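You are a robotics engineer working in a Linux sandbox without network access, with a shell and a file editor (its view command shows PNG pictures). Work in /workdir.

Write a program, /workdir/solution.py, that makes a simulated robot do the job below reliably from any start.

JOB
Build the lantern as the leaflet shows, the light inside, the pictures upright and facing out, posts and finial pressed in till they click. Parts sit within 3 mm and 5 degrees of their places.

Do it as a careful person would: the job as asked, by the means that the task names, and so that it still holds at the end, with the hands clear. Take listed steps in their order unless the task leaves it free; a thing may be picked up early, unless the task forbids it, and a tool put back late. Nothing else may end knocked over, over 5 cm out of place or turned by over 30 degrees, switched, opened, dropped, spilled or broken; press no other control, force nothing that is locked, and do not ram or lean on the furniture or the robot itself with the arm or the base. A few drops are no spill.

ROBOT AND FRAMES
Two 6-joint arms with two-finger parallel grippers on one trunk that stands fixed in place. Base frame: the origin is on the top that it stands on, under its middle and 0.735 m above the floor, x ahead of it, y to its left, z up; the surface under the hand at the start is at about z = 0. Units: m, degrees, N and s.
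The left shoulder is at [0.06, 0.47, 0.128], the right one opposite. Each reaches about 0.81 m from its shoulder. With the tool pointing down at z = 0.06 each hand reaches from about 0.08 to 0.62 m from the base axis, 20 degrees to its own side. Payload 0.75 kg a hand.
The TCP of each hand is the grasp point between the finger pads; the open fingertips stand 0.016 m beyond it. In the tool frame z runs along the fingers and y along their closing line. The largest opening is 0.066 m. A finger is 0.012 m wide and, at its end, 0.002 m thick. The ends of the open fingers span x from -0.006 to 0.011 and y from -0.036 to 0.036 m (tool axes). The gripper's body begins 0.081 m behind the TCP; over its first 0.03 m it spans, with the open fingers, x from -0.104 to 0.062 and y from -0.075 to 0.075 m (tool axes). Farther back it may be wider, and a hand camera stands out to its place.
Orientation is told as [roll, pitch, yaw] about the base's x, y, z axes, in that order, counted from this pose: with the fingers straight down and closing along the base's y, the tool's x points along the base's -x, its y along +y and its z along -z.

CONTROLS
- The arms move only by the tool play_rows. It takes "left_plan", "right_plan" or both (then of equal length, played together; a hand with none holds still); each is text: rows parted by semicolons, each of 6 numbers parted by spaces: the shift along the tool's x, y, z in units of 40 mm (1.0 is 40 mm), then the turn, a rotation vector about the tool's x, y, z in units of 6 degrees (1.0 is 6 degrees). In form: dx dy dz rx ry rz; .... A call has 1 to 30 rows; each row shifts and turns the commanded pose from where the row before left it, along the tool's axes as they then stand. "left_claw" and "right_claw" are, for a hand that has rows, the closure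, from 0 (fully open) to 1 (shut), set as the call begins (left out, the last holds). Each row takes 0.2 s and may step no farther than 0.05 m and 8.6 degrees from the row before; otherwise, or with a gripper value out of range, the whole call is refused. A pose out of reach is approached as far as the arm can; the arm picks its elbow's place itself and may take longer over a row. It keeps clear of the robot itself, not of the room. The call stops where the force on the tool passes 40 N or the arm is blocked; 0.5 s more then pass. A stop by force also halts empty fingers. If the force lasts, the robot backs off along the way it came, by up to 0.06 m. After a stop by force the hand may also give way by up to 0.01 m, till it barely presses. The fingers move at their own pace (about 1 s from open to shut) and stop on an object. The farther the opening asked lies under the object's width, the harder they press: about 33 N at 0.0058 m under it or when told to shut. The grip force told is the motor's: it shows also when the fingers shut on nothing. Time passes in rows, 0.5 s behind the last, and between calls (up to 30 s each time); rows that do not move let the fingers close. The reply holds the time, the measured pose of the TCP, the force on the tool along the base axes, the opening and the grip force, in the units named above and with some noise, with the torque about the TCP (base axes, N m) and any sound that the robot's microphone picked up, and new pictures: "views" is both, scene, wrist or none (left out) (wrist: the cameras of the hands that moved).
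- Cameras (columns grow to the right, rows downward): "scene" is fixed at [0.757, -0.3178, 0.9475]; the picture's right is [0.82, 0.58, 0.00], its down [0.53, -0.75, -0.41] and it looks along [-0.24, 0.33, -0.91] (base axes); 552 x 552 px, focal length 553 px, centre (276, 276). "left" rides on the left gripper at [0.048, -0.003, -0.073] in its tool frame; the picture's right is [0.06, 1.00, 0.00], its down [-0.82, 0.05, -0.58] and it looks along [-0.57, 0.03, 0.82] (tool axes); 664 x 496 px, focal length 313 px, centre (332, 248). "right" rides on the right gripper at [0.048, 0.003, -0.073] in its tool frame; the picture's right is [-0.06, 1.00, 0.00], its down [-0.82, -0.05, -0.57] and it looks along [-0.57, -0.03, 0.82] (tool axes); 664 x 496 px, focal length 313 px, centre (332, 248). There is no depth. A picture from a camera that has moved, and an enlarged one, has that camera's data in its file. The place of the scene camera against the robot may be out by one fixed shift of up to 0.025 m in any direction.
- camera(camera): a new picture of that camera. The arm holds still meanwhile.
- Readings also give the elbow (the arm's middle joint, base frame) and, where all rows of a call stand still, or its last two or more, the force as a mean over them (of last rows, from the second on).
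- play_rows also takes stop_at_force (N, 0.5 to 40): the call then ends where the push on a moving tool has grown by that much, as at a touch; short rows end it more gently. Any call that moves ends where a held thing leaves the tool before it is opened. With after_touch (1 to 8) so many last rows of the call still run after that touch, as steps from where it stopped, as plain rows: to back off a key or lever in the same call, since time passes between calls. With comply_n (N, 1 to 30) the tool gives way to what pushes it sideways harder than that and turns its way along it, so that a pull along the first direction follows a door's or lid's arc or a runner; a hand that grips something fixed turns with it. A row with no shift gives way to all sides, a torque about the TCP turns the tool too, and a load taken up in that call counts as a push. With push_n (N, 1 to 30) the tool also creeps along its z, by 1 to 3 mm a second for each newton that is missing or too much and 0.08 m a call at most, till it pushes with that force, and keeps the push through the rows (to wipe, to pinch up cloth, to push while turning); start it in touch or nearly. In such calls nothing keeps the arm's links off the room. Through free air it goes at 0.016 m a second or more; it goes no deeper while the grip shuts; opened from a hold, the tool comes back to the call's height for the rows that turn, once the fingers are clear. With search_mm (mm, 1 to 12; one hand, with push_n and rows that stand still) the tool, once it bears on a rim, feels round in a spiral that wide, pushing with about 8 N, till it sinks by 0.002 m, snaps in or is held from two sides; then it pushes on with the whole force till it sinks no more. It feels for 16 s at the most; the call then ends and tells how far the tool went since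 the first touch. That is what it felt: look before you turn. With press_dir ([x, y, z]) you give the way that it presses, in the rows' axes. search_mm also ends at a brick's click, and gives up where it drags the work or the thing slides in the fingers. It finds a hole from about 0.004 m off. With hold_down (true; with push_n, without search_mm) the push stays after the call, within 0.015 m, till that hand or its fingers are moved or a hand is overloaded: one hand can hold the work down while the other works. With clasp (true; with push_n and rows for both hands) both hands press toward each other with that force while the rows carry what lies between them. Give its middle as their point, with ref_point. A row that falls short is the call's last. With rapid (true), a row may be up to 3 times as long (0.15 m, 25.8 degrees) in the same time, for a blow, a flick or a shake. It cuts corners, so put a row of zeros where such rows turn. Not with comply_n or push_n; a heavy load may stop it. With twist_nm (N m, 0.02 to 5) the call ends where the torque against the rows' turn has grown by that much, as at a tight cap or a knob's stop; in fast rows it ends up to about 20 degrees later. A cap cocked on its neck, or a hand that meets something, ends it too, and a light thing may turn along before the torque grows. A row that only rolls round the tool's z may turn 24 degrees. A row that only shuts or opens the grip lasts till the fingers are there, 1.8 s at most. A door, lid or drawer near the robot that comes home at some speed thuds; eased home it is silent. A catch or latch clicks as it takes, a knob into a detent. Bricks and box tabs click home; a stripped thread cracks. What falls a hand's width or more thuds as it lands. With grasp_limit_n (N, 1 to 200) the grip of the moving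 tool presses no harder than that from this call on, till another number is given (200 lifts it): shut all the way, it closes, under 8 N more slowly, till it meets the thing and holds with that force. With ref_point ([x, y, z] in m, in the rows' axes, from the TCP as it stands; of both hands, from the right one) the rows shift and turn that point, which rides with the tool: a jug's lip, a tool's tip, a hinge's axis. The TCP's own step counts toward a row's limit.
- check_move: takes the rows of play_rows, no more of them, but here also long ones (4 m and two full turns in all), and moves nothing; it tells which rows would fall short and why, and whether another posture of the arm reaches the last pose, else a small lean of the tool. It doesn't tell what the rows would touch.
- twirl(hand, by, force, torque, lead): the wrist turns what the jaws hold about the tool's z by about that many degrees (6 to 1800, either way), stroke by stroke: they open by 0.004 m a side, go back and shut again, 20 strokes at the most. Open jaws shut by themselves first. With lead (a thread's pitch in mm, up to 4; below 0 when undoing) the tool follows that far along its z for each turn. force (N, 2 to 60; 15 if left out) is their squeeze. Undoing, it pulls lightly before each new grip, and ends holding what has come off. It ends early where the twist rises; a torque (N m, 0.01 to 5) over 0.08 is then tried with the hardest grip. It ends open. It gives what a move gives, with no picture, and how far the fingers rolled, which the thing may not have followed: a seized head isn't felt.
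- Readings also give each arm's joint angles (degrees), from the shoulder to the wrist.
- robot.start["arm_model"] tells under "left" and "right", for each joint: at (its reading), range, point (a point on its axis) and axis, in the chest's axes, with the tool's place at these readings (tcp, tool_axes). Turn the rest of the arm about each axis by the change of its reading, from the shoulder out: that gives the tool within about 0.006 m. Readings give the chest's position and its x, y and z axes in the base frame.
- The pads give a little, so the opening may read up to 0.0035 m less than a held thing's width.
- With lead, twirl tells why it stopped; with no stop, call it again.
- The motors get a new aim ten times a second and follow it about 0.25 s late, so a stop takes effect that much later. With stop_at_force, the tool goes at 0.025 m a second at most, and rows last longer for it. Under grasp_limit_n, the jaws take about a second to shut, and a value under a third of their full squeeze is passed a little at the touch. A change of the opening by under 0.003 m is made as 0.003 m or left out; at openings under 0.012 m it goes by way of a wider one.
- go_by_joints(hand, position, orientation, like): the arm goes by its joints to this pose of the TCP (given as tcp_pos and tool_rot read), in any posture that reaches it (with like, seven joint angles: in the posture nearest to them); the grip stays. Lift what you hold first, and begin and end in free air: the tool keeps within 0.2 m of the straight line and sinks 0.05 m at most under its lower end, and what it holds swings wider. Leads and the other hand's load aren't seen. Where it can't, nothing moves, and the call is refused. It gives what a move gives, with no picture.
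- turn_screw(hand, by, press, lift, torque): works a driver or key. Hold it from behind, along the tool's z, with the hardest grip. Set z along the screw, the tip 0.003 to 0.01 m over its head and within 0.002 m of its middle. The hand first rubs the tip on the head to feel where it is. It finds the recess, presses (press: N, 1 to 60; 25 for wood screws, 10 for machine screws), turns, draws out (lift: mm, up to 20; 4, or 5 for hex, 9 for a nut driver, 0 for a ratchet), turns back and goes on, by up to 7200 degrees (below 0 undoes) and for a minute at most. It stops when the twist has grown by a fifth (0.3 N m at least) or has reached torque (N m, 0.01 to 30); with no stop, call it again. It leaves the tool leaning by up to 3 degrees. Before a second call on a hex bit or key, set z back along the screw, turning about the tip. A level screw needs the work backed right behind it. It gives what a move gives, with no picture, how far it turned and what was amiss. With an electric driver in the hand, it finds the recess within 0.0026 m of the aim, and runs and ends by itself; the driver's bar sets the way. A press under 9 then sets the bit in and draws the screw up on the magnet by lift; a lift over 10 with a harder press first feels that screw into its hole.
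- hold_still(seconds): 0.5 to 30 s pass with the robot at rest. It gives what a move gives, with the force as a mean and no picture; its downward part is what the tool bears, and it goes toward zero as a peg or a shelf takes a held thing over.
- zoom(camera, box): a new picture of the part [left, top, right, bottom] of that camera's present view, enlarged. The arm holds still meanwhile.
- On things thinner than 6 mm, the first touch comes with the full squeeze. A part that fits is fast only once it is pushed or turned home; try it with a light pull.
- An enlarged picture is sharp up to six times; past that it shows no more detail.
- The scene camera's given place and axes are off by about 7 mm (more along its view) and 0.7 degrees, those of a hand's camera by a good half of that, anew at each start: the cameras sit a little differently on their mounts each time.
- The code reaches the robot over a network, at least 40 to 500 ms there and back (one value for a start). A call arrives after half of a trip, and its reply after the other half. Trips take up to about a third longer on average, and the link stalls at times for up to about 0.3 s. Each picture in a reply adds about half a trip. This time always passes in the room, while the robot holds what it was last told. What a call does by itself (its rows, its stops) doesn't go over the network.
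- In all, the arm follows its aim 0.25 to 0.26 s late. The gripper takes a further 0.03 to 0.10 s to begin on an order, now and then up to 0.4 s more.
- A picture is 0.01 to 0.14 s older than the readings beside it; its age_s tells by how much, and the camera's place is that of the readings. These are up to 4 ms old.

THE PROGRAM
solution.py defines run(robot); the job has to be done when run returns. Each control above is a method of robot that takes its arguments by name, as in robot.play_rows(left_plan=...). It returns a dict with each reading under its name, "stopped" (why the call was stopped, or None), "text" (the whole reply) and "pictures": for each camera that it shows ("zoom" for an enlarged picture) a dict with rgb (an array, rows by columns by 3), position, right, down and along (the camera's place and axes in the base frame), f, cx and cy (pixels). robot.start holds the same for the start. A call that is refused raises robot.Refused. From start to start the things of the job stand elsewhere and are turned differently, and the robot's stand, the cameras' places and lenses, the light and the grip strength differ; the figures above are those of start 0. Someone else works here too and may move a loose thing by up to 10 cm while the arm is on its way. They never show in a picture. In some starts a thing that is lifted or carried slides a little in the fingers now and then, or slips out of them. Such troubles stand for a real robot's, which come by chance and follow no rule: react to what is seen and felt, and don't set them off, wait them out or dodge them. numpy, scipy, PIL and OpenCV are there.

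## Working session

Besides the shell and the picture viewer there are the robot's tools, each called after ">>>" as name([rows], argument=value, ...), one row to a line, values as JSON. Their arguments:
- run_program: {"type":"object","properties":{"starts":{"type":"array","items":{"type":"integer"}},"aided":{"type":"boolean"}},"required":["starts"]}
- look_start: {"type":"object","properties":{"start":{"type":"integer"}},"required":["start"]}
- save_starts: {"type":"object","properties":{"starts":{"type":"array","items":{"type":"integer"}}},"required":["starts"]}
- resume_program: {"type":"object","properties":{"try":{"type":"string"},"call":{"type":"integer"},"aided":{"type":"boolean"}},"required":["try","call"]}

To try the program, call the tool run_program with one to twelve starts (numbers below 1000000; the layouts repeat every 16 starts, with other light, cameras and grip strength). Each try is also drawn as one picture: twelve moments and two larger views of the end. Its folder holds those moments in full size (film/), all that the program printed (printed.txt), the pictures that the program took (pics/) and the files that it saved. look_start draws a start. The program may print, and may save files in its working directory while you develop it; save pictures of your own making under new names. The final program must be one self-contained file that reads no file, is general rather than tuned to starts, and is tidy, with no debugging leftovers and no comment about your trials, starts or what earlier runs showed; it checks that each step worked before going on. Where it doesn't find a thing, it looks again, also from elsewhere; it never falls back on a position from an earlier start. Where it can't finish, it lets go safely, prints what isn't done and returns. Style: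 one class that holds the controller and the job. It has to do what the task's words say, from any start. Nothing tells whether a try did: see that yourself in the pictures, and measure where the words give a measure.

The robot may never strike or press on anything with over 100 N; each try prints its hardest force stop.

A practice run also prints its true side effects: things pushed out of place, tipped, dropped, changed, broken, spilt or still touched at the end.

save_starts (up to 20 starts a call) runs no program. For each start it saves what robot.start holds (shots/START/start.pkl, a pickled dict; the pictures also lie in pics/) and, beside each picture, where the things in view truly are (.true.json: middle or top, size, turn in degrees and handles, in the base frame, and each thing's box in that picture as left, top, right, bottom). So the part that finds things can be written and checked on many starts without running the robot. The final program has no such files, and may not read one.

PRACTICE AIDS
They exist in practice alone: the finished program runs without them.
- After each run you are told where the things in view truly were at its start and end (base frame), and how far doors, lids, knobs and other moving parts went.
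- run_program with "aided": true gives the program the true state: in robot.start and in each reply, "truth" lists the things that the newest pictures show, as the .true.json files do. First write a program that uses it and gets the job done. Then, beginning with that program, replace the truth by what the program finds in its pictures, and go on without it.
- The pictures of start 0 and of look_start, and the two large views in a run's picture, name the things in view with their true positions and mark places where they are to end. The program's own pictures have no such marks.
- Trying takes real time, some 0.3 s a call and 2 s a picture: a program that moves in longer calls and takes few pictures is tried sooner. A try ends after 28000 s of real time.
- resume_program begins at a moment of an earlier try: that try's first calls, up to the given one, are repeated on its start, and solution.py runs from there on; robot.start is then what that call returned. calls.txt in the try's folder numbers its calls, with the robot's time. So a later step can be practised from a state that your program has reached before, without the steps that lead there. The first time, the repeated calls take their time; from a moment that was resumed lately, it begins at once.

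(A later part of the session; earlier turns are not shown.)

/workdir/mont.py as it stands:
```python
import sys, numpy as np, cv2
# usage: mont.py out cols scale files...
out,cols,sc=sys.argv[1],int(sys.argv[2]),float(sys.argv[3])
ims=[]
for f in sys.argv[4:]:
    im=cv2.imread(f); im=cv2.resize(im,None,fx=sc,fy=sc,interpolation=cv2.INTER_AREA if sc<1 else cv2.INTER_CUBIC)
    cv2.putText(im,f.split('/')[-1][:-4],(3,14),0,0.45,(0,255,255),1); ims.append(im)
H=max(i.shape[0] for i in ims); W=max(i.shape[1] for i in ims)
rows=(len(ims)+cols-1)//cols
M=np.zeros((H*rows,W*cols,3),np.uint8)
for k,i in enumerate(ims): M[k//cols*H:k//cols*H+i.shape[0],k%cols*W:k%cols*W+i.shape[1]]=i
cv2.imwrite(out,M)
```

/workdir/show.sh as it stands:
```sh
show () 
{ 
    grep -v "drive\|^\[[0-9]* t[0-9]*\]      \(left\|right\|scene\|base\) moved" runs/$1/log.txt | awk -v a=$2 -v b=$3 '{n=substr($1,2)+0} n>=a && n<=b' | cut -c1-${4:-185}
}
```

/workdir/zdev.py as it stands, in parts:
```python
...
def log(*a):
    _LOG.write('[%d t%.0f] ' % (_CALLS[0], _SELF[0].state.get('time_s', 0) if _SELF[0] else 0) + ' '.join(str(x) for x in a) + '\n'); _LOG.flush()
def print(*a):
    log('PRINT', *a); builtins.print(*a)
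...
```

```bash
cd /workdir && python3 mont.py v/a.png 3 0.8 runs/035_start112/ov/091_* runs/035_start112/ov/094_* ; cat src/d_vision.py
```

```text
# ---------------------------------------------------------------- fitting models to pictures

NEAR = 0.01
# The share of its outline that shows a thing to be where it was expected.
FOUND = 0.55
# With fewer edge samples than this, a thing counts as hidden.
HIDDEN = 12
#                 green hole white grey black board wood gold other
BRIGHTNESS = np.array([3, 0, 7, 6, 1, 3, 5, 4, 3])


def hues(rgb):
    """How green, golden and wood-coloured each colour is, from 0 to 1."""
    r, g, b = rgb[..., 0], rgb[..., 1], rgb[..., 2]
    green = np.clip(((g - np.maximum(r, b)) / (g + 12) - 0.08) / 0.1, 0, 1)
    warm = (r - b) / (r + 12)
    return green, np.clip((warm - 0.5) / 0.14, 0, 1), np.clip((warm - 0.24) / 0.1, 0, 1)


def view_of(picture, camera):
    rgb = cv2.GaussianBlur(picture["rgb"].astype(np.float32), (0, 0), 0.8)
    return SimpleNamespace(camera=camera, rgb=rgb, f=picture["f"], size=rgb.shape[1::-1],
                           centre=np.array([picture["cx"], picture["cy"]]) - 0.5)


def pixels(view, local):
    return view.centre + view.f * local[..., :2] / np.maximum(local[..., 2:], NEAR / 2)


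def project(view, points):
    return pixels(view, apply(inverse(world(view.camera)), points))


def frustum(view):
    """Planes (a, b, c, d) in the camera's frame that are positive inside the picture."""
    (cx, cy), (w, h), f = view.centre, view.size, view.f
    return np.array([(0, 0, 1, -NEAR), (f, 0, cx + 2, 0), (-f, 0, w + 1 - cx, 0),
                     (0, f, cy + 2, 0), (0, -f, h + 1 - cy, 0)])


def clipped(loop, planes):
    for plane in planes:
        level = loop @ plane[:3] + plane[3]
        if len(loop) == 0 or level.min() >= 0:
            continue
        kept = []
        for i in range(len(loop)):
            if (level[i - 1] < 0) != (level[i] < 0):
                kept.append(loop[i - 1] + (loop[i] - loop[i - 1]) * level[i - 1] / (level[i - 1] - level[i]))
            if level[i] >= 0:
                kept.append(loop[i])
        loop = np.array(kept).reshape(-1, 3)
    return loop


def render(view, bodies):
    """Which face of which body each pixel shows. The last face stands for the background."""
    w, h = view.size
    nearness = np.zeros((h, w), np.float32)
    shown = np.full((h, w), -1, np.int32)
    us = ((np.arange(w) - view.centre[0]) / view.f).astype(np.float32)
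    vs = ((np.arange(h) - view.centre[1]) / view.f).astype(np.float32)[:, None]
    eye, bounds = inverse(world(view.camera)), frustum(view)
    table, seen = [], []
    for number, body in enumerate(bodies):
        mesh, at = body.mesh, eye @ world(body)
        corners = apply(at, mesh.corners)
        outside = corners @ bounds[:, :3].T + bounds[:, 3] < 0
        if outside.all(axis=0).any():
            continue
        normals = mesh.normals @ at[:3, :3].T
        offsets = (normals * apply(at, mesh.anchors)).sum(axis=1)
        seen.append((number, corners, offsets < 0))
        spots, astray = pixels(view, corners), outside.any(axis=1)
        for face in np.flatnonzero(offsets < -1e-6):
            ids = mesh.loops[face]
            if astray[ids[0]].any():
                if outside[ids[0]].all(axis=0).any():
                    continue
                loops = [pixels(view, clipped(corners[i], bounds)) for i in ids]
                loops = [loop for loop in loops if len(loop) > 2]
                if not loops:
                    continue
            else:
                loops = [spots[i] for i in ids]
            x0, y0 = np.maximum(loops[0].min(axis=0), 0).astype(int)
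            x1, y1 = np.minimum(loops[0].max(axis=0) + 2, (w, h)).astype(int)
            if x1 <= x0 or y1 <= y0:
                continue
            mask = np.zeros((y1 - y0, x1 - x0), np.uint8)
            cv2.fillPoly(mask, [((loop - (x0, y0)) * 16).astype(np.int32) for loop in loops], 1, shift=4)
            plane = (normals[face] / offsets[face]).astype(np.float32)
            near = plane[0] * us[x0:x1] + plane[2] + plane[1] * vs[y0:y1]
            near = np.minimum(near, 1 / max(corners[ids[0], 2].min(), NEAR))
            front = (mask > 0) & (near > nearness[y0:y1, x0:x1])
            nearness[y0:y1, x0:x1][front] = near[front]
            shown[y0:y1, x0:x1][front] = len(table)
            table.append((number, mesh.tones[face], *plane))
    table = np.array(table + [(-1, OTHER, 0, 0, 1e-3)])
    return SimpleNamespace(face=shown, body=table[:, 0].astype(int), tone=table[:, 1].astype(int),
                           plane=table[:, 2:], seen=seen)


def edge_samples(view, bodies, gap=7):
    """Points on the model edges that should show, with the tones on their two sides."""
    drawn, bounds, parts = render(view, bodies), frustum(view), []
    for number, corners, front in drawn.seen:
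        mesh = bodies[number].mesh
        if not bodies[number].tracked:
            continue
        facing = front[mesh.pairs].sum(axis=1)
        ids = np.flatnonzero((facing == 1) | ((facing == 2) & mesh.sharp))
        a, b = corners[mesh.edges[ids, 0]], corners[mesh.edges[ids, 1]]
        la, lb = (c @ bounds[:, :3].T + bounds[:, 3] for c in (a, b))
        cut = la / np.where(la == lb, 1, la - lb)
        t0, t1 = np.where(la < 0, cut, 0).max(axis=1), np.where(lb < 0, cut, 1).min(axis=1)
        inside = (t1 > t0) & ~((la < 0) & (lb < 0)).any(axis=1)
        ids, a, b, t0, t1 = (v[inside] for v in (ids, a, b, t0, t1))
        first, last = a + (b - a) * t0[:, None], a + (b - a) * t1[:, None]
        run = pixels(view, last) - pixels(view, first)
        length = np.linalg.norm(run, axis=1)
        count = np.where(length > 1.5, np.clip(np.round(length / gap), 1, 40), 0).astype(int)
        of = np.repeat(np.arange(len(ids)), count)
        share = (np.arange(len(of)) - np.repeat(np.cumsum(count) - count, count) + 0.5) / count[of]
        share = share * first[of, 2] / (share * first[of, 2] + (1 - share) * last[of, 2])
        parts.append((np.full(len(of), number), ids[of], t0[of] + share * (t1 - t0)[of],
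                      first[of] + share[:, None] * (last - first)[of],
                      run[of][:, ::-1] * (1, -1) / length[of, None], np.minimum(length / gap, 1)[of]))
    if not parts:
        return None
    body, edge, share, local, normal, weight = (np.concatenate(v) for v in zip(*parts))
    spot = pixels(view, local)
    keep = ((spot > 4) & (spot < np.array(view.size) - 5)).all(axis=1)

    def face_at(offset):
        u, v = np.clip(np.round(spot + offset * normal), 0, np.array(view.size) - 1).astype(int).T
        return drawn.face[v, u]

    faces = np.c_[face_at(-2), face_at(2)]
    owner, tone, planes = drawn.body[faces], drawn.tone[faces], drawn.plane[faces]
    depth = local[:, 2:] / np.maximum((planes * local[:, None]).sum(axis=2), 1e-6)
    own = owner == body[:, None]
    ahead = local[:, 2:] - depth
    keep &= own.any(axis=1) & (ahead < np.where(own, 4 * MM, 1.5 * MM)).all(axis=1)
    keep &= (own & (np.abs(ahead) < 4 * MM)).any(axis=1)
    bend = (planes[:, 0] * planes[:, 1]).sum(axis=1) / np.linalg.norm(planes, axis=2).prod(axis=1)
    alike = tone[:, 0] == tone[:, 1]
    keep &= ~alike | (bend < 0.85) | (np.abs(ahead).max(axis=1) > 5 * MM)
    keep &= ~(alike & np.isin(tone[:, 0], (HOLE, BLACK, GOLD, WOOD)))
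    masked = np.array([not b.tracked and b.masks for b in bodies] + [False])
    for offset in (-7, 7):
        near = face_at(offset)
        keep &= ~(masked[drawn.body[near]] & ((drawn.plane[near] * local).sum(axis=1) > 1))
    if not keep.any():
        return None
    point = apply(world(view.camera), local)
    for number in np.unique(body):
        point[body == number] = apply(inverse(world(bodies[number])), point[body == number])
    return SimpleNamespace(view=view, bodies=bodies, body=body[keep], edge=edge[keep], share=share[keep],
                           point=point[keep], spot=spot[keep], normal=normal[keep], tone=tone[keep],
                           weight=(weight * np.where(alike, 0.4, 1))[keep], scale=view.f / local[keep, 2])


def scan(found, reach):
    """Scores, along each sample's normal, how much the picture looks like its edge."""
    steps = np.arange(-reach - 3, reach + 4, dtype=np.float32)
    along = found.normal[:, ::-1] * (1, -1)
    colour = 0
    for side in (-1.5, 0, 1.5):
        grid = ((found.spot + side * along)[:, None] + steps[:, None] * found.normal[:, None]).astype(np.float32)
        colour = colour + cv2.remap(found.view.rgb, grid[..., 0], grid[..., 1], cv2.INTER_LINEAR,
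                                    borderMode=cv2.BORDER_REPLICATE) / 3
    slope = np.linalg.norm(colour[:, 2:] - colour[:, :-2], axis=2)
    low, mid, high = slope[:, 1:-3], slope[:, 2:-2], slope[:, 3:-1]
    peak = (mid >= low) & (mid > high)
    found.offset = steps[3:-3] + np.where(peak, (high - low) / np.maximum(2 * (2 * mid - low - high), 1e-6), 0)
    green, gold, wood = hues(colour)
    light, plain = colour.mean(axis=2), (1 - green) * (1 - wood)
    dark = np.clip((75 - light) / 25, 0, 1)
    match = np.stack([np.maximum(green, np.clip((22 - light) / 10, 0, 1)), np.clip((110 - light) / 25, 0, 1),
                      np.maximum(plain, 0.5 * (1 - green) * (1 - gold)), plain,
                      np.maximum(plain * np.clip((125 - light) / 25, 0, 1), dark * (1 - green)), plain,
                      np.maximum(wood * (1 - 0.6 * gold), 0.3 * plain), np.maximum(gold, 0.5 * wood), 1 + 0 * plain])
    rows = np.arange(len(light))
    (a, b), before, after = found.tone.T, slice(None, -6), slice(6, None)
    score = peak * mid / (mid + 0.12 * light[:, 3:-3] + 4) * (mid > 3.5)
    score = score * match[a, rows, before] * match[b, rows, after]
    for this, other, part in ((a, b, before), (b, a, after)):
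        vague = (this == OTHER) & np.isin(other, (GREEN, GOLD))
        score[vague] *= 1 - 0.8 * match[other, rows, part][vague]
    calm = np.minimum(*(ndimage.correlate1d(slope, np.r_[np.ones(4), np.zeros(9)][::way] / 4, mode="nearest")
                        for way in (1, -1)))[:, 2:-2]
    pale = (found.tone.min(axis=1) == WHITE) & (found.tone.max(axis=1) == OTHER)
    score[pale] *= np.clip(mid / (calm + 1e-3) - 2.5, 0, 1)[pale]
    rise = (BRIGHTNESS[b] - BRIGHTNESS[a]) * ((found.tone != OTHER).all(axis=1) | (found.tone == BLACK).any(axis=1))
    coloured = np.isin(found.tone, (GREEN, GOLD, WOOD)).any(axis=1) & ~(found.tone == HOLE).any(axis=1)
    wrong = (light[:, after] - light[:, before]) * rise[:, None] < 0
    penalty = np.where(coloured, 1, np.where((found.tone == WHITE).any(axis=1), 0.5, 0.1))
    found.score = (score * np.where(wrong, penalty[:, None], 1)).astype(np.float32)
    return found


def linearised(found, free):
    """How far each sample has moved along its normal, and how the free frames would move it."""
    view, points = found.view, np.empty_like(found.point)
    signs = np.zeros((len(points), len(free)))
    for number in np.unique(found.body):
        body, mine = found.bodies[number], found.body == number
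        points[mine] = apply(world(body), found.point[mine])
        signs[mine] = [int(rides_on(body, item)) - int(rides_on(view.camera, item)) for item in free]
    camera = world(view.camera)
    local = apply(inverse(camera), points)
    moved = ((pixels(view, local) - found.spot) * found.normal).sum(axis=1)
    pull = np.c_[found.normal, -(found.normal * local[:, :2]).sum(axis=1) / local[:, 2]]
    pull = (pull * view.f / local[:, 2:]) @ camera[:3, :3].T
    columns = []
    for k, item in enumerate(free):
        axes = np.eye(3) if item.parent is None else world(item.parent)[:3, :3]
        lever = np.cross(points - world(item)[:3, 3], pull)
        columns.append(signs[:, k:k + 1] * np.c_[pull @ axes, lever @ axes])
    return moved, np.hstack(columns)


def coarse(views, bodies, item, cov, seed=0, most=110):
    """Searches the uncertain range of one frame for the pose at which most edges agree."""
    root, dice, tables = np.linalg.cholesky(cov), np.random.default_rng(seed), []
    for view in views:
        found = edge_samples(view, bodies, gap=10)
        if found is None:
            continue
        rates = linearised(found, [item])[1] @ root
        sway = np.linalg.norm(rates, axis=1)
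        use = (sway > 1e-6) & ((found.tone[:, 0] != found.tone[:, 1]) | (found.tone[:, 0] == WHITE))
        if use.any():
            reach = int(np.clip(3 * np.percentile(sway[use], 90), 8, most))
            score = np.pad(scan(found, reach).score[use], ((0, 0), (most - reach + 12,) * 2))
            tables.append((rates[use], score * found.weight[use, None], np.maximum(found.scale[use] * MM / 4, 1)))
    if not tables:
        return
    rates, score, coarseness = (np.concatenate(v) for v in zip(*tables))
    pick = dice.permutation(len(rates))[:500]
    rates, score = rates[pick].astype(np.float32), score[pick]
    sway, rows = np.sqrt((rates ** 2).sum(axis=1).mean()), np.arange(len(pick))[:, None]
    best, size, count = np.zeros((1, 6)), 1.3, 4000
    while True:
        blur = max(1.5, 0.22 * sway * size)
        soft = np.zeros_like(score)
        for width, share in ((blur * 1.6, 0.35), (blur, 0.35), (blur * 0.5, 0.3)):
            soft += share * ndimage.maximum_filter1d(score, 2 * int(width) + 1, axis=1)
        tries = np.vstack([best, best[dice.integers(len(best), size=count)] + size * dice.normal(size=(count, 6))])
        columns = np.clip(rates @ tries.T.astype(np.float32) + most + 12.5, 0, score.shape[1] - 1).astype(np.int16)
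        merit = soft[rows, columns].sum(axis=0)
        merit = merit / max(merit.max(), 1e-6) - 0.003 * (tries ** 2).sum(axis=1)
        best = tries[np.argsort(-merit)[:25]]
        if blur <= 1.5:
            break
        size, count = size * 0.5, 2000
    item.at = nudged(item.at, root @ best[0])


def fit(views, bodies, priors, reaches=(12, 6)):
    """Moves the frames in priors, a list of (frame, expected pose, covariance), onto the pictures."""
    free = [item for item, _, _ in priors]
    stiff = np.zeros((6 * len(free),) * 2)
    for k, (_, _, cov) in enumerate(priors):
        stiff[6 * k:6 * k + 6, 6 * k:6 * k + 6] = np.linalg.inv(cov)
    normal, scans = stiff, []
    for reach in reaches:
        scans = [scan(s, reach + 2) for s in (edge_samples(view, bodies) for view in views) if s is not None]
        for width in np.geomspace(reach / 2, max(1.0, reach / 6), 6):
            normal = stiff.copy()
            pull = stiff @ np.concatenate([step_between(item.at, mean) for item, mean, _ in priors])
            for found in scans:
                moved, rates = linearised(found, free)
                slack = np.hypot(width, 0.15 * MM * found.scale)
                miss = found.offset - moved[:, None]
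                merit = found.score / (1 + (miss / slack[:, None]) ** 2) ** 2
                rows, best = np.arange(len(miss)), merit.argmax(axis=1)
                found.miss, found.merit = miss[rows, best], merit[rows, best]
                close = np.abs(found.miss) < np.hypot(1.6, 0.45 * MM * found.scale)
                found.hit = close & (found.score[rows, best] > 0.12)
                weight = found.weight * found.merit / (1 + (0.3 * MM * found.scale) ** 2)
                normal += rates.T @ (rates * weight[:, None])
                pull += rates.T @ (weight * found.miss)
            for item, step in zip(free, np.linalg.solve(normal, pull).reshape(-1, 6)):
                item.at = nudged(item.at, step)
    return SimpleNamespace(scans=scans, free=free, cov=np.linalg.inv(normal))


def support(result, wanted, view=None):
    """The share of the wanted bodies' outline that the pictures bear out, and its length."""
    hits = total = 0.0
    for found in result.scans:
        if view is None or found.view is view:
            mine = np.array([any(b is w for w in wanted) for b in found.bodies])[found.body]
            mine &= found.tone[:, 0] != found.tone[:, 1]
            hits += found.weight[mine & found.hit].sum()
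            total += found.weight[mine].sum()
    return hits / max(total, 1e-6), total


def evidence(share, length):
    """About the log odds that something is where a fit has it, from its support."""
    return 0.4 * length * (share - FOUND)


def sure(part, share):
    """Whether this share of its outline shows a part to be where it was not expected."""
    return share > (FOUND + part.good) / 2


def glance(views, bodies, item, wanted):
    """The support for the wanted bodies about where they are; nothing is moved."""
    expected = item.at
    result = fit(views, bodies, [(item, expected, spread(1, 1))])
    item.at = expected
    return support(result, wanted)


def widening(cov):
    return [cov, 3 * cov, 6 * cov]


def lock_on(views, bodies, item, wanted, ranges, enough=0.8):
    """Searches ever wider ranges, given as covariances, for one frame till the views bear the wanted bodies out."""
    expected, tries = item.at, []
    for (level, cov), afresh in itertools.product(enumerate(ranges), (True, False)):
        item.at = expected if afresh else max(tries, key=FIRST)[2]
        coarse(views, bodies, item, cov if afresh else cov / 2, seed=len(tries))
        share, length = support(fit(views, bodies, [(item, expected, 2 * cov)], (8,)), wanted)
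        off = step_between(expected, item.at)
        tries.append((evidence(share, length) - 2 * level - off @ np.linalg.solve(cov, off) / 2, share, item.at, cov))
        if share > enough and length > 15:
            break
    _, share, item.at, item.cov = max(tries, key=FIRST)
    return share
```

View /workdir/v/a.png

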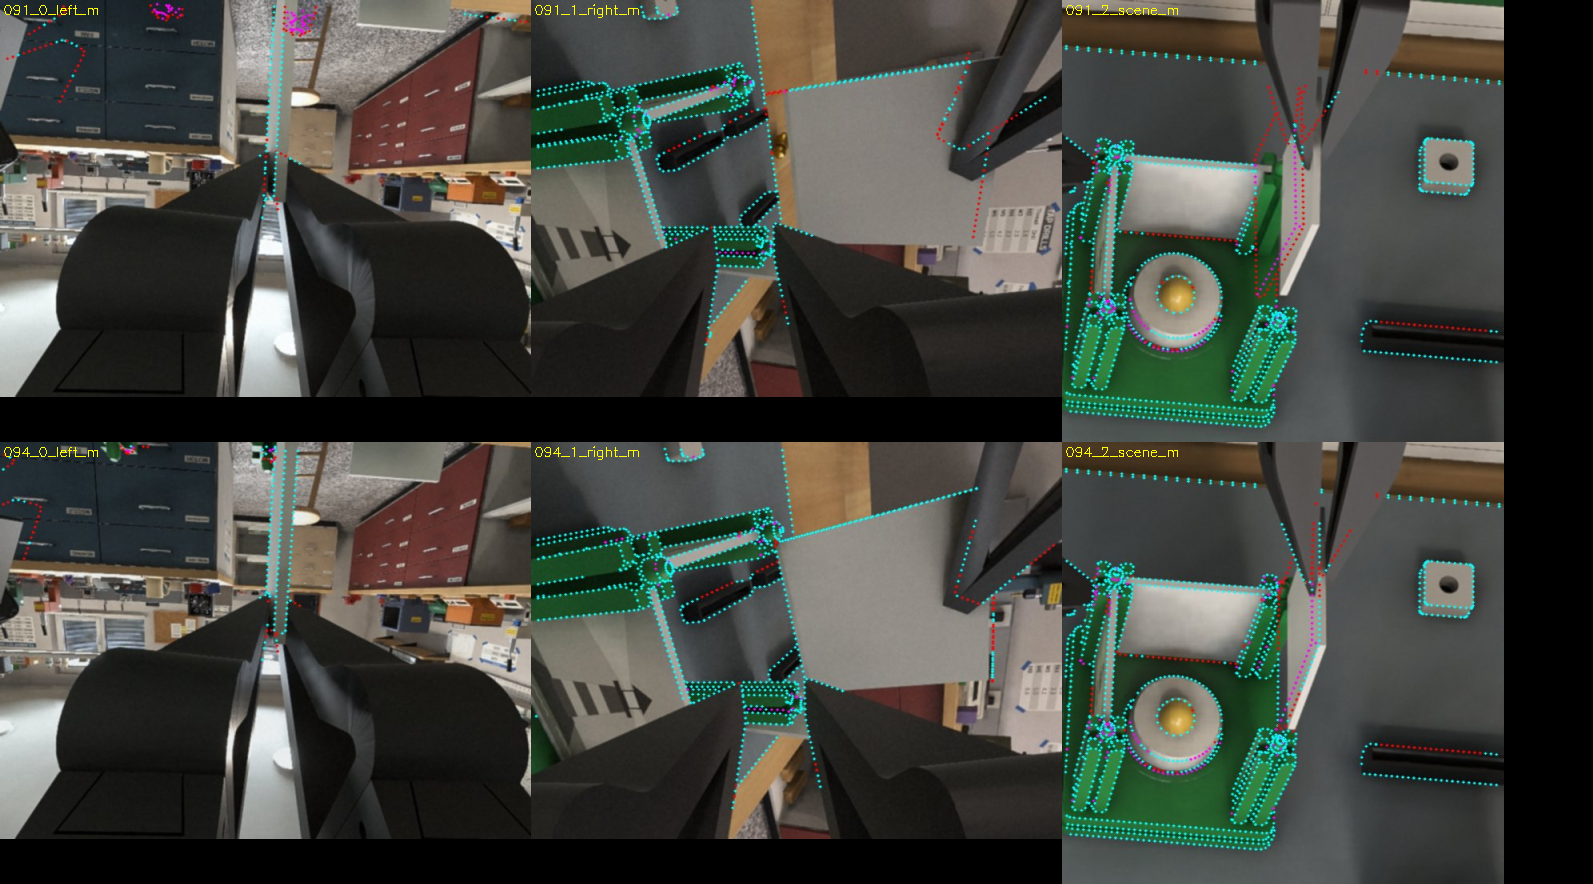

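```bash
cd /workdir && df -h . | tail -1; du -sh runs; cat > t36.py <<'E'
import glob,re,numpy as np
n=0
for f in sorted(glob.glob('runs/0[23]*_start*/log.txt')):
    run=f.split('/')[1]
    if run[:3] not in('029','030','031','033','034','035'): continue
    L=open(f).read().split('\n')
    for i,l in enumerate(L):
        m=re.search(r'     (left|right) moved \((.*?) \|.*sd \((.*?) \|',l)
        n+='measure #' in l
        if m:
            d=np.linalg.norm(np.array(m.group(2).split(),float)); sd=np.linalg.norm(np.array(m.group(3).split(),float))
            j=i
            while 'measure #' not in L[j]: j-=1
            k=int(re.search(r'#(\d+)',L[j]).group(1))
            if d>5 and sd<1.5 and k>14: print(run,m.group(1),'%.1f'%d,L[j][:110],[x.split('WIDE ')[1] for x in L[j-3:j] if 'WIDE' in x])
print(n)
E
python3 t36.py | cut -c1-190
```

```text
/dev/vda        252G   39G   43G  48% /
37G	runs
029_start57 left 8.4 [61 t117] measure #15 left:0.95/305 lantern 0.93/52 []
031_start73 left 9.2 [181 t323] measure #37 left:0.88/343 lantern 0.93/139 []
031_start77 left 6.0 [105 t190] measure #23 left:0.87/238 lantern 0.80/152 []
033_start86 left 5.1 [454 t768] measure #88 left:0.44/45 right:0.66/224 scene:0.89/384 lantern 0.93/240 []
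033_start86 left 7.7 [468 t787] measure #90 left:0.88/82 right:0.91/78 scene:0.94/339 lantern 0.94/199 ['left 1 0.64', 'panel 2 0.81']
033_start86 left 5.3 [481 t815] measure #93 left:0.85/61 right:0.92/64 scene:0.94/513 lantern 0.94/300 ['left 1 0.81']
033_start89 left 6.3 [60 t110] measure #15 left:0.91/221 lantern 0.91/33 []
033_start92 right 6.0 [646 t1187] measure #133 right:0.49/55 scene:0.97/169 lantern 0.87/84 ['right 1 0.49']
034_start96 left 6.3 [437 t812] measure #88 left:0.72/181 scene:0.93/340 lantern 0.91/60 ['panel 1 0.62']
034_start96 left 5.4 [440 t816] measure #89 left:0.78/242 scene:0.72/354 lantern 0.92/80 ['left 2 0.80']
034_start98 left 5.9 [85 t151] measure #20 left:0.85/331 lantern 0.79/82 []
035_start110 left 5.1 [429 t644] measure #83 left:0.87/68 right:0.84/370 scene:0.92/525 lantern 0.90/525 ['panel 2 0.83']
035_start111 right 5.6 [67 t139] measure #18 left:0.94/198 right:0.82/302 scene:0.93/303 lantern 0.91/372 []
035_start112 left 15.4 [459 t683] measure #91 left:0.67/102 right:0.91/393 scene:0.76/524 lantern 0.89/520 ['left 1 0.24', 'panel 2 0.57']
035_start112 left 10.0 [463 t688] measure #92 left:0.85/87 right:0.96/417 scene:0.89/593 lantern 0.92/606 ['panel 2 0.74']
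035_start112 left 7.7 [615 t893] measure #126 left:0.85/138 right:0.96/436 scene:0.89/560 lantern 0.90/696 ['left 2 0.74', 'panel 1 0.96']
035_start112 left 8.6 [623 t904] measure #127 left:0.80/109 right:0.97/438 scene:0.89/549 lantern 0.91/840 ['left 1 0.81', 'panel 1 0.86']
035_start113 left 5.3 [711 t1346] measure #140 left:1.00/59 right:0.85/409 scene:0.83/468 lantern 0.91/637 []
8667
```

```bash
cd /workdir && for d in runs/00* runs/01* runs/02[0-7]*; do rm -rf $d/ov $d/pics $d/film; done; df -h . | tail -1; grep -n "support(\|glance(\|lock_on(\|family(" src/*.py dev.py zdev.py zexp*.py | cut -c1-170; cat dev.py | head -40
```

```text
/dev/vda        252G   34G   48G  42% /
src/d_vision.py:290:def support(result, wanted, view=None):
src/d_vision.py:312:def glance(views, bodies, item, wanted):
src/d_vision.py:317:    return support(result, wanted)
src/d_vision.py:324:def lock_on(views, bodies, item, wanted, ranges, enough=0.8):
src/d_vision.py:330:        share, length = support(fit(views, bodies, [(item, expected, 2 * cov)], (8,)), wanted)
src/g_sight.py:28:    def family(self, part):
src/g_sight.py:42:                lock_on(own, bodies, arm.tool, [t for t in self.things if t is not arm.held], widening(arm.tool.cov))
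src/g_sight.py:44:            lock_on(views, bodies, base, self.family(base), widening(base.cov))
src/g_sight.py:46:            lock_on(views, bodies, part, [part], [doubt(part, *each) for each in doubts], part.good)
src/g_sight.py:48:        share, length = support(result, self.family(base))
src/g_sight.py:66:        if glance(views, self.bodies(), part, [part])[1] < HIDDEN:
src/g_sight.py:69:        there = evidence(*support(self.measure(views, part, doubts), [part])) > -1.5
src/g_sight.py:145:            tries.append((support(result, arm.fingers)[0], camera.at))
src/g_sight.py:179:            tries.append((support(fit([view], bodies, [(board, board.at, spread(10, 2))]), kit)[0], board.at))
src/g_sight.py:189:        if lock_on([view], self.bodies(), leaflet, [leaflet], widening(spread((15, 20, 1), (0.2, 0.5, 3))), 0.7) < 0.4:
src/g_sight.py:198:        lock_on([view], self.bodies(), panel, [panel], [doubt(panel, *each) for each in LEANS], panel.good)
src/g_sight.py:250:        family, part.tracked, wide = self.family(part), True, 5 + 40 * part.radius
src/g_sight.py:258:            share, length = support(fit(views, bodies, [(part, expected, cov), *tools]), family)
src/g_sight.py:282:            self.things += self.family(part)
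src/g_sight.py:311:        lock_on(views, bodies, part, [part], [doubt(part, *each) for each in STRAYS[:2]], part.good)
src/g_sight.py:312:        share, length = glance(views, bodies, part, [part])
src/g_sight.py:333:        share, length = glance(self.close_ups(part, [self.scene]), self.bodies(), part, self.family(part))
zdev.py:40:    log('measure #%d' % n, ' '.join('%s:%.2f/%d' % (v.camera.name, *support(r, self.things, v)) for v in views), 'lantern %.2f/%d' % support(r, self.family(sel
zdev.py:44:            log('    ', f.name, 'moved', p6(d), 'sd', p6(np.sqrt(np.diag(f.cov))), *(['sup %.2f/%d' % support(r, [f]), ppose(world(f))] if f.mesh else []))
zdev.py:54:    q = fit(views, [b for b in self.bodies() if not rides_on(b, part)] + self.family(part), [(part, part.at, spread(.01, .01))], (6,))
zexp.py:15:def glance(views,bodies,item,wanted):
zexp.py:20:def lock_on(views,bodies,item,wanted,ranges,enough=0.8):
zexp_drop.py:15:def glance(views,bodies,item,wanted):
zexp_drop.py:20:def lock_on(views,bodies,item,wanted,ranges,enough=0.8):
zexp_full.py:15:def glance(views,bodies,item,wanted):
zexp_full.py:20:def lock_on(views,bodies,item,wanted,ranges,enough=0.8):
import numpy as np, cv2
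def overlay(res, k=0, scale=1):
    f=res.scans[k]; im=np.clip(f.view.rgb,0,255).astype(np.uint8)[...,::-1].copy()
    im=cv2.resize(im,None,fx=scale,fy=scale,interpolation=cv2.INTER_CUBIC)
    pts=np.empty_like(f.point)
    for n in np.unique(f.body): pts[f.body==n]=apply(world(f.bodies[n]),f.point[f.body==n])
    sp=project(f.view,pts)
    for s,h,t in zip(sp,f.hit,f.tone):
        cv2.circle(im,tuple((((s+.5)*scale-.5)*16).astype(int).tolist()),18,(255,255,0) if h else ((0,0,255) if t[0]!=t[1] else (255,0,255)),-1,cv2.LINE_AA,4)
    return im
def grid(ims,cols,out,sc=1):
    H=max(i.shape[0] for i in ims); W=max(i.shape[1] for i in ims); rows=(len(ims)+cols-1)//cols
    M=np.zeros((H*rows,W*cols,3),np.uint8)
    for k,i in enumerate(ims): M[k//cols*H:k//cols*H+i.shape[0],k%cols*W:k%cols*W+i.shape[1]]=i
    cv2.imwrite(out,cv2.resize(M,None,fx=sc,fy=sc,interpolation=cv2.INTER_AREA))
def campose(p): 
    R=np.c_[p['right'],p['down'],p['along']]; u,_,vt=np.linalg.svd(R); return pose(p['position'],u@vt)
np.set_printoptions(precision=2,suppress=True,linewidth=170)
```

```bash
cd /workdir && . ./show.sh; show 035_start113 30 175 200 | grep -v "glance\|> watch\|> recover" | head -120
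```

```text
[30 t50] measure #7 left:0.85/117 lantern 0.93/19
[32 t50] recognise #8 puck 2 [0.65 0.04 0.02] 0.86 [646.4 45.6 -0.0 | z 0.00 -0.02 1.00 y 0.00 1.00 0.02]
[32 t50] > study roof
[32 t50] > travel right [388.2 -390.7 107.4 | z 0.00 0.62 -0.79 y -1.00 0.00 0.00]
[35 t58] measure #9 right:0.92/205 lantern 0.90/20
[37 t58] recognise #10 roof 2 [ 0.38 -0.31  0.02] 0.91 [382.9 -312.4 10.5 | z -0.00 -0.00 1.00 y -0.01 1.00 0.00]
[37 t58] > study finial
[37 t58] > travel right [391.9 -296.9 91.6 | z 0.37 0.64 -0.67 y -0.87 0.50 0.00]
[40 t68] measure #11 right:0.77/428 lantern 0.95/42
[42 t68] recognise #12 finial 2 [ 0.43 -0.21  0.02] 0.85 [428.1 -223.0 19.9 | z 0.52 0.85 -0.04 y -0.85 0.52 -0.00]
[42 t68] CHECKPOINT puck 42
[42 t68] =========== INSTALL puck [-0.0 -0.0 -10.0 | z 0.00 0.00 1.00 y 0.00 1.00 0.00]
[42 t68]   plan puck left 19.6 relay
[42 t68] > take left puck [-3.1 5.2 33.9 | z 0.44 -0.55 -0.71 y 0.67 0.73 -0.16]
[42 t68] > reach_for left puck [-3.1 5.2 33.9 | z 0.44 -0.55 -0.71 y 0.67 0.73 -0.16]
[43 t97]   claw left 60.0 -> 60.0 0.0
[43 t97] > travel left [643.4 50.2 74.0 | z 0.43 -0.54 -0.72 y 0.67 0.73 -0.15]
[46 t102] measure #13 left:0.97/141 scene:0.92/177 lantern 0.00/0
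[46 t102]      puck moved (0.2 -0.3 0.1 | 0.8 0.2 0.0) sd (0.2 0.4 0.5 | 0.5 0.5 0.0) sup 0.89/159 [646.6 45.3 0.1 | z 0.01 -0.03 1.00 y 0.00 1.00 0.03]
[46 t102] > glide left [643.7 49.5 48.2 | z 0.43 -0.53 -0.73 y 0.67 0.73 -0.14]
[49 t106] measure #14 left:0.91/143 scene:0.90/175 lantern 0.00/0
[49 t106]      puck moved (0.0 -0.0 0.4 | 0.5 0.4 0.0) sd (0.2 0.3 0.3 | 0.4 0.4 0.0) sup 0.83/169 [646.6 45.3 0.5 | z 0.01 -0.04 1.00 y 0.00 1.00 0.04]
[49 t106] > glide left [643.9 49.1 34.6 | z 0.43 -0.52 -0.74 y 0.67 0.73 -0.14]
[50 t109] > glide left [643.9 49.1 34.6 | z 0.43 -0.52 -0.74 y 0.67 0.73 -0.14]
[51 t111] > glide left [643.9 49.1 34.6 | z 0.43 -0.52 -0.74 y 0.67 0.73 -0.14]
[54 t116]   claw left 0.0 -> 29.6 33.9
[55 t117]   claw left 60.0 -> 59.7 0.0
[55 t117] > glide left [626.9 70.2 67.9 | z 0.43 -0.52 -0.74 y 0.66 0.74 -0.14]
[56 t119] PRINT Setback: the fingers missed the puck.
[56 t119] > travel left [359.8 469.9 258.1 | z 0.00 0.00 -1.00 y 0.00 1.00 0.00]
[58 t128] > travel right [360.2 -470.1 258.1 | z 0.00 0.00 -1.00 y 0.00 1.00 0.00]
[62 t134] > spot puck <generator object LanternBuilder.search_views at 0x7f6d7e534040>
[65 t134] recognise #15 puck 1 [0.64 0.03 0.03] 0.92 [643.1 39.9 -0.0 | z -0.00 -0.01 1.00 y -0.00 1.00 0.01]
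[65 t134] > spot roof <generator object LanternBuilder.search_views at 0x7f6d7e534040>
[68 t134] recognise #16 roof 1 [ 0.38 -0.34  0.03] 0.88 [376.5 -341.4 10.8 | z -0.01 -0.01 1.00 y -0.01 1.00 0.01]
[68 t134] > study puck
[68 t134] > travel left [574.3 163.2 146.7 | z 0.31 -0.53 -0.79 y 0.87 0.50 0.00]
[71 t148] measure #17 left:0.83/107 lantern 0.91/21
[73 t148] recognise #18 puck 2 [0.64 0.04 0.02] 0.92 [643.0 40.0 -0.0 | z 0.01 -0.03 1.00 y 0.00 1.00 0.03]
[73 t148] > study roof
[73 t148] > travel right [381.6 -419.8 107.4 | z 0.00 0.62 -0.79 y -1.00 0.00 0.00]
[76 t159] measure #19 right:0.91/206 lantern 0.94/17
[78 t159] recognise #20 roof 2 [ 0.38 -0.34  0.02] 0.91 [376.7 -341.5 10.8 | z -0.00 -0.00 1.00 y -0.01 1.00 0.00]
[78 t159] CHECKPOINT puck 78
[78 t159] =========== INSTALL puck [-0.0 -0.0 -10.0 | z 0.00 0.00 1.00 y 0.00 1.00 0.00]
[78 t159]   plan puck left 25.5 relay
[78 t159] > take left puck [-3.1 5.2 33.9 | z 0.44 -0.55 -0.71 y 0.67 0.73 -0.16]
[78 t159] > reach_for left puck [-3.1 5.2 33.9 | z 0.44 -0.55 -0.71 y 0.67 0.73 -0.16]
[79 t178]   claw left 60.0 -> 59.7 0.1
[79 t178] > travel left [640.3 44.2 74.1 | z 0.43 -0.53 -0.73 y 0.67 0.73 -0.14]
[82 t183] measure #21 left:0.97/137 scene:0.96/189 lantern 0.00/0
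[82 t183]      puck moved (0.1 -0.0 0.1 | 0.2 -0.1 -0.0) sd (0.2 0.3 0.4 | 0.5 0.5 0.0) sup 0.93/154 [643.1 40.0 0.1 | z 0.01 -0.03 1.00 y 0.00 1.00 0.03]
[82 t183] > glide left [640.3 44.0 48.2 | z 0.43 -0.53 -0.73 y 0.67 0.73 -0.14]
[85 t187] measure #22 left:0.87/127 scene:0.93/178 lantern 0.00/0
[85 t187]      puck moved (-0.0 0.1 0.2 | 0.2 0.0 -0.0) sd (0.2 0.3 0.2 | 0.4 0.4 0.0) sup 0.82/163 [643.1 40.0 0.3 | z 0.01 -0.04 1.00 y 0.00 1.00 0.04]
[85 t187] > glide left [640.3 44.0 34.4 | z 0.43 -0.53 -0.73 y 0.67 0.73 -0.14]
[86 t190] > glide left [640.3 44.0 34.4 | z 0.43 -0.53 -0.73 y 0.67 0.73 -0.14]
[89 t195]   claw left 0.0 -> 28.7 32.9
[90 t196]   claw left 60.0 -> 59.7 0.0
[90 t196] > glide left [623.8 65.3 67.2 | z 0.44 -0.53 -0.73 y 0.67 0.73 -0.13]
[91 t198] PRINT Setback: the fingers missed the puck.
[91 t198] > travel left [359.8 469.9 258.1 | z 0.00 0.00 -1.00 y 0.00 1.00 0.00]
[93 t207] > travel right [360.2 -470.1 258.1 | z 0.00 0.00 -1.00 y 0.00 1.00 0.00]
[97 t212] > spot puck <generator object LanternBuilder.search_views at 0x7f6d7e534040>
[100 t212] recognise #23 puck 1 [0.64 0.02 0.03] 0.93 [642.0 32.3 -0.0 | z -0.00 -0.01 1.00 y -0.00 1.00 0.01]
[100 t212] > study puck
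[100 t212] > travel left [573.1 155.6 146.7 | z 0.31 -0.53 -0.79 y 0.87 0.50 0.00]
[103 t224] measure #24 left:0.88/116 lantern 0.93/30
[105 t224] recognise #25 puck 2 [0.64 0.03 0.02] 0.91 [641.9 32.4 0.0 | z 0.01 -0.03 1.00 y 0.00 1.00 0.03]
[105 t224] CHECKPOINT puck 105
[105 t224] =========== INSTALL puck [-0.0 -0.0 -10.0 | z 0.00 0.00 1.00 y 0.00 1.00 0.00]
[105 t224]   plan puck None
[105 t224] PRINT Setback: no grip brings the puck to its place.
[105 t224] > travel left [359.8 469.9 258.1 | z 0.00 0.00 -1.00 y 0.00 1.00 0.00]
[106 t239] > travel right [360.2 -470.1 258.1 | z 0.00 0.00 -1.00 y 0.00 1.00 0.00]
[110 t241] > spot puck <generator object LanternBuilder.search_views at 0x7f6d7e550040>
[113 t241] recognise #26 puck 1 [0.64 0.02 0.03] 0.96 [642.0 32.3 -0.0 | z -0.00 -0.01 1.00 y -0.09 1.00 0.01]
[113 t241] > study puck
[113 t241] > travel left [575.8 192.2 97.7 | z 0.18 -0.90 -0.40 y -0.21 0.37 -0.91]
[116 t252] measure #27 left:0.86/113 lantern 0.00/0
[118 t252] recognise #28 puck 2 [0.64 0.03 0.02] 0.92 [641.9 32.2 0.2 | z 0.01 -0.03 1.00 y 0.00 1.00 0.03]
[118 t252] CHECKPOINT puck 118
[118 t252] =========== INSTALL puck [-0.0 -0.0 -10.0 | z 0.00 0.00 1.00 y 0.00 1.00 0.00]
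[118 t252]   plan puck None
[118 t252] PRINT Setback: no grip brings the puck to its place.
[118 t252] > travel left [359.8 469.9 258.1 | z 0.00 0.00 -1.00 y 0.00 1.00 0.00]
[119 t267] > travel right [360.2 -470.1 258.1 | z 0.00 0.00 -1.00 y 0.00 1.00 0.00]
[123 t269] > spot puck <generator object LanternBuilder.search_views at 0x7f6d7e558500>
[126 t269] recognise #29 puck 1 [0.64 0.02 0.03] 0.95 [642.0 32.3 -0.0 | z -0.00 -0.01 1.00 y -0.00 1.00 0.01]
[126 t269] > study puck
[126 t269] > travel left [527.0 235.6 154.0 | z 0.37 -0.64 -0.67 y 0.87 0.50 0.00]
[129 t280] measure #30 left:0.92/139 lantern 0.97/38
[131 t280] recognise #31 puck 2 [0.64 0.03 0.02] 0.93 [642.0 32.5 0.3 | z 0.01 -0.03 1.00 y 0.00 1.00 0.03]
[131 t280] CHECKPOINT puck 131
[131 t280] =========== INSTALL puck [-0.0 -0.0 -10.0 | z 0.00 0.00 1.00 y 0.00 1.00 0.00]
[131 t280]   plan puck left 18.6 relay
[131 t280] > take left puck [-3.5 5.8 33.5 | z 0.45 -0.60 -0.66 y 0.70 0.70 -0.16]
[131 t280] > reach_for left puck [-3.5 5.8 33.5 | z 0.45 -0.60 -0.66 y 0.70 0.70 -0.16]
[132 t302]   claw left 60.0 -> 59.7 0.0
[132 t302] > travel left [638.8 37.3 73.9 | z 0.45 -0.58 -0.68 y 0.70 0.70 -0.14]
[135 t309] measure #32 left:0.92/146 scene:0.96/180 lantern 0.00/0
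[135 t309]      puck moved (-0.1 -0.1 0.1 | 0.2 -0.0 -0.0) sd (0.2 0.4 0.4 | 0.5 0.5 0.0) sup 0.91/152 [641.9 32.3 0.3 | z 0.01 -0.03 1.00 y 0.00 1.00 0.03]
[135 t309] > glide left [638.7 37.1 48.0 | z 0.45 -0.58 -0.68 y 0.70 0.70 -0.14]
[138 t313] measure #33 left:0.89/123 scene:0.94/185 lantern 0.00/0
[138 t313]      puck moved (0.0 0.1 0.1 | 0.1 0.0 -0.0) sd (0.2 0.3 0.2 | 0.4 0.4 0.0) sup 0.84/164 [641.9 32.4 0.4 | z 0.01 -0.03 1.00 y 0.00 1.00 0.03]
[138 t313] > glide left [638.7 37.1 34.1 | z 0.45 -0.58 -0.68 y 0.70 0.70 -0.14]
[139 t316] > glide left [638.7 37.1 34.1 | z 0.45 -0.58 -0.68 y 0.70 0.70 -0.14]
[140 t318] > glide left [638.7 37.1 34.1 | z 0.45 -0.58 -0.68 y 0.70 0.70 -0.14]
[143 t323] CALL play_rows stopped in row 1 (left hand): the held thing left the tool; the commanded pose is now the measured one {'stopped in row 1 (left hand)': 'the held thing left the tool; the com
[144 t324]   claw left 0.0 -> 0.0 23.4
[145 t326]   claw left 60.0 -> 59.7 0.0
[145 t326] > glide left [645.4 39.6 86.3 | z 0.47 -0.58 -0.66 y 0.69 0.71 -0.14]
[146 t329] PRINT Setback: the fingers missed the puck.
[146 t329] > travel left [359.8 469.9 258.1 | z 0.00 0.00 -1.00 y 0.00 1.00 0.00]
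[148 t338] > travel right [360.2 -470.1 258.1 | z 0.00 0.00 -1.00 y 0.00 1.00 0.00]
[152 t340] > spot puck <generator object LanternBuilder.search_views at 0x7f6d7e538040>
[155 t340] recognise #34 puck 1 [0.64 0.03 0.03] 0.90 [645.6 34.3 -0.0 | z -0.00 -0.01 1.00 y -0.00 1.00 0.01]
[155 t340] > study puck
[155 t340] > travel left [530.5 237.6 154.0 | z 0.37 -0.64 -0.67 y 0.87 0.50 0.00]
[158 t350] measure #35 left:0.94/133 lantern 0.95/37
```

```bash
cd /workdir && . ./show.sh; show 035_start113 160 260 200 | grep -v "glance\|> watch\|> recover" | head -50; awk '{n=substr($1,2)+0} n>=49 && n<=55' runs/035_start113/log.txt | grep drive | cut -c1-200;  python3 mont.py v/a.png 4 0.7 runs/035_start113/ov/014_* runs/035_start113/ov/033_* runs/035_start113/ov/018_0*  runs/035_start113/ov/031_0*
```

```text
[160 t350] recognise #36 puck 2 [0.65 0.03 0.02] 0.90 [645.6 34.3 0.3 | z 0.01 -0.03 1.00 y 0.00 1.00 0.03]
[160 t350] CHECKPOINT puck 160
[160 t350] =========== INSTALL puck [-0.0 -0.0 -10.0 | z 0.00 0.00 1.00 y 0.00 1.00 0.00]
[160 t350]   plan puck left 14.3 relay
[160 t350] > take left puck [-3.4 6.4 29.2 | z 0.45 -0.64 -0.63 y 0.69 0.69 -0.21]
[160 t350] > reach_for left puck [-3.4 6.4 29.2 | z 0.45 -0.64 -0.63 y 0.69 0.69 -0.21]
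[161 t372]   claw left 60.0 -> 59.7 0.0
[161 t372] > travel left [642.4 39.9 69.7 | z 0.44 -0.62 -0.65 y 0.69 0.70 -0.19]
[164 t380] measure #37 left:0.92/147 scene:0.90/176 lantern 0.00/0
[164 t380]      puck moved (-0.1 -0.3 0.3 | 0.6 0.4 0.0) sd (0.2 0.3 0.3 | 0.5 0.5 0.0) sup 0.83/155 [645.5 34.0 0.6 | z 0.01 -0.04 1.00 y 0.00 1.00 0.04]
[164 t380] > glide left [642.5 39.3 44.1 | z 0.44 -0.61 -0.66 y 0.69 0.70 -0.19]
[167 t383] measure #38 left:0.93/118 scene:0.93/187 lantern 0.00/0
[167 t383]      puck moved (0.0 0.0 0.2 | -0.6 -0.4 -0.0) sd (0.2 0.3 0.2 | 0.4 0.4 0.0) sup 0.87/167 [645.5 34.1 0.8 | z 0.01 -0.03 1.00 y 0.00 1.00 0.03]
[167 t383] > glide left [642.3 39.7 30.2 | z 0.44 -0.62 -0.65 y 0.69 0.70 -0.19]
[168 t386] > glide left [642.3 39.7 30.2 | z 0.44 -0.62 -0.65 y 0.69 0.70 -0.19]
[169 t388] > glide left [642.3 39.7 30.2 | z 0.44 -0.62 -0.65 y 0.69 0.70 -0.19]
[172 t393]   claw left 0.0 -> 43.2 33.0
[172 t393] > glide left [641.6 39.4 64.9 | z 0.44 -0.62 -0.65 y 0.69 0.69 -0.19] step=0.008
[175 t396] measure #39 left:0.96/155 scene:0.91/180 lantern 0.00/0
[175 t396]      puck moved (0.2 -1.0 0.3 | 0.4 -0.5 -0.3) sd (0.1 0.1 0.2 | 0.2 0.3 0.3) sup 0.87/164 [644.2 33.4 30.9 | z 0.01 -0.02 1.00 y 0.00 1.00 0.02]
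[175 t396]   plan puck left 2.9 relay
[175 t396] > lay_down left [361.2 -108.5 13.0 | z 0.00 0.00 1.00 y 0.71 0.71 0.00]
[175 t396] > travel left [364.1 -101.5 77.0 | z -0.13 -0.76 -0.64 y 0.98 -0.00 -0.20]
[178 t416] measure #40 left:0.95/157 scene:0.95/202 lantern 0.96/108
[178 t416]      puck moved (0.9 -0.5 0.7 | 1.6 0.2 -1.9) sd (0.1 0.1 0.2 | 0.3 0.3 0.3) sup 0.92/164 [360.2 -108.4 46.4 | z 0.05 -0.01 1.00 y 0.72 0.70 -0.03]
[178 t416] > glide left [363.5 -101.4 53.1 | z -0.11 -0.76 -0.64 y 0.99 -0.00 -0.16] 0.012 free=True
[181 t420] measure #41 left:0.97/157 scene:0.93/214 lantern 0.95/120
[181 t420]      puck moved (0.1 -0.3 0.1 | 0.5 0.1 -0.6) sd (0.1 0.1 0.2 | 0.2 0.3 0.3) sup 0.91/163 [359.7 -107.4 23.3 | z 0.01 -0.00 1.00 y 0.71 0.71 -0.00]
[181 t420] > glide left [363.4 -101.4 43.2 | z -0.10 -0.76 -0.64 y 0.99 -0.00 -0.15] 0.004 free=False
[182 t423] > let_go left board
[184 t426]   claw left 56.0 -> 55.7 0.1
[184 t426] > glide left [367.5 -71.0 67.5 | z -0.10 -0.76 -0.64 y 0.99 0.00 -0.15]
[189 t428]   plan puck right 0.3 
[189 t428] > take right puck [3.5 -0.0 31.0 | z -0.00 0.00 -1.00 y -0.00 1.00 -0.00]
[189 t428] > reach_for right puck [3.5 -0.0 31.0 | z -0.00 0.00 -1.00 y -0.00 1.00 -0.00]
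[189 t428] > travel left [359.8 469.9 258.1 | z 0.00 0.00 -1.00 y 0.00 1.00 0.00]
[192 t449]   claw right 60.0 -> 60.0 0.1
[192 t449] > travel right [363.9 -111.0 82.8 | z -0.00 0.00 -1.00 y 0.70 0.71 -0.00]
[195 t455] measure #42 right:0.92/366 scene:0.96/154 lantern 0.95/150
[195 t455]      puck moved (0.3 -0.7 -2.1 | -0.9 -0.0 0.0) sd (0.3 0.3 0.4 | 1.0 1.0 0.0) sup 0.97/72 [361.5 -109.2 9.7 | z 0.00 0.02 1.00 y 0.70 0.71 -0.01]
[195 t455] > glide right [364.1 -111.2 54.8 | z -0.00 -0.02 -1.00 y 0.70 0.71 -0.01]
[198 t458] measure #43 right:0.86/335 scene:0.96/141 lantern 0.89/143
[198 t458]      puck moved (0.1 0.0 -0.5 | 0.3 -0.2 0.0) sd (0.3 0.3 0.3 | 0.8 0.7 0.0) sup 0.89/75 [361.6 -109.2 9.2 | z -0.00 0.01 1.00 y 0.70 0.71 -0.01]
[198 t458] > glide right [364.0 -111.3 40.3 | z 0.00 -0.01 -1.00 y 0.70 0.71 -0.01]
[199 t462] > glide right [364.0 -111.3 40.3 | z 0.00 -0.01 -1.00 y 0.70 0.71 -0.01]
[200 t464] > glide right [364.0 -111.3 40.3 | z 0.00 -0.01 -1.00 y 0.70 0.71 -0.01]
[203 t469]   claw right 0.0 -> 42.0 33.1
[203 t469] > glide right [364.0 -111.1 75.7 | z -0.00 -0.01 -1.00 y 0.70 0.71 -0.01] step=0.008
[206 t471] measure #44 right:0.90/347 scene:0.96/129 lantern 0.97/118
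[206 t471]      puck moved (-0.9 0.1 0.7 | -0.3 1.0 -0.0) sd (0.2 0.2 0.3 | 0.6 0.8 0.0) sup 0.92/98 [360.8 -110.3 42.4 | z 0.01 -0.00 1.00 y 0.70 0.71 -0.01]
[50 t109]   drive left 5 rows; miss deg [-0.02  0.58 -1.56 -0.28  0.64  0.04] mm [ 0.9 -2.2  3.3] q [-31.  64.  29. -22.  48.  15.] F [-19.8  11.5   1.3]
[51 t111]   drive left 5 rows; miss deg [-0.01  0.43 -1.13  0.14  0.2  -0.77] mm [ 1.8 -1.1  2.4] q [-31.  64.  30. -21.  47.  14.] F [ 3.7 -1.7 -0.8]
[52 t113]   drive left 5 rows; miss deg [-0.05 -0.5   0.68  0.03 -0.6  -0.26] mm [ 0.3 -0.2  2.4] q [-31.  63.  32. -22.  47.  15.] F [ 22.5 -13.7   0.1]
```

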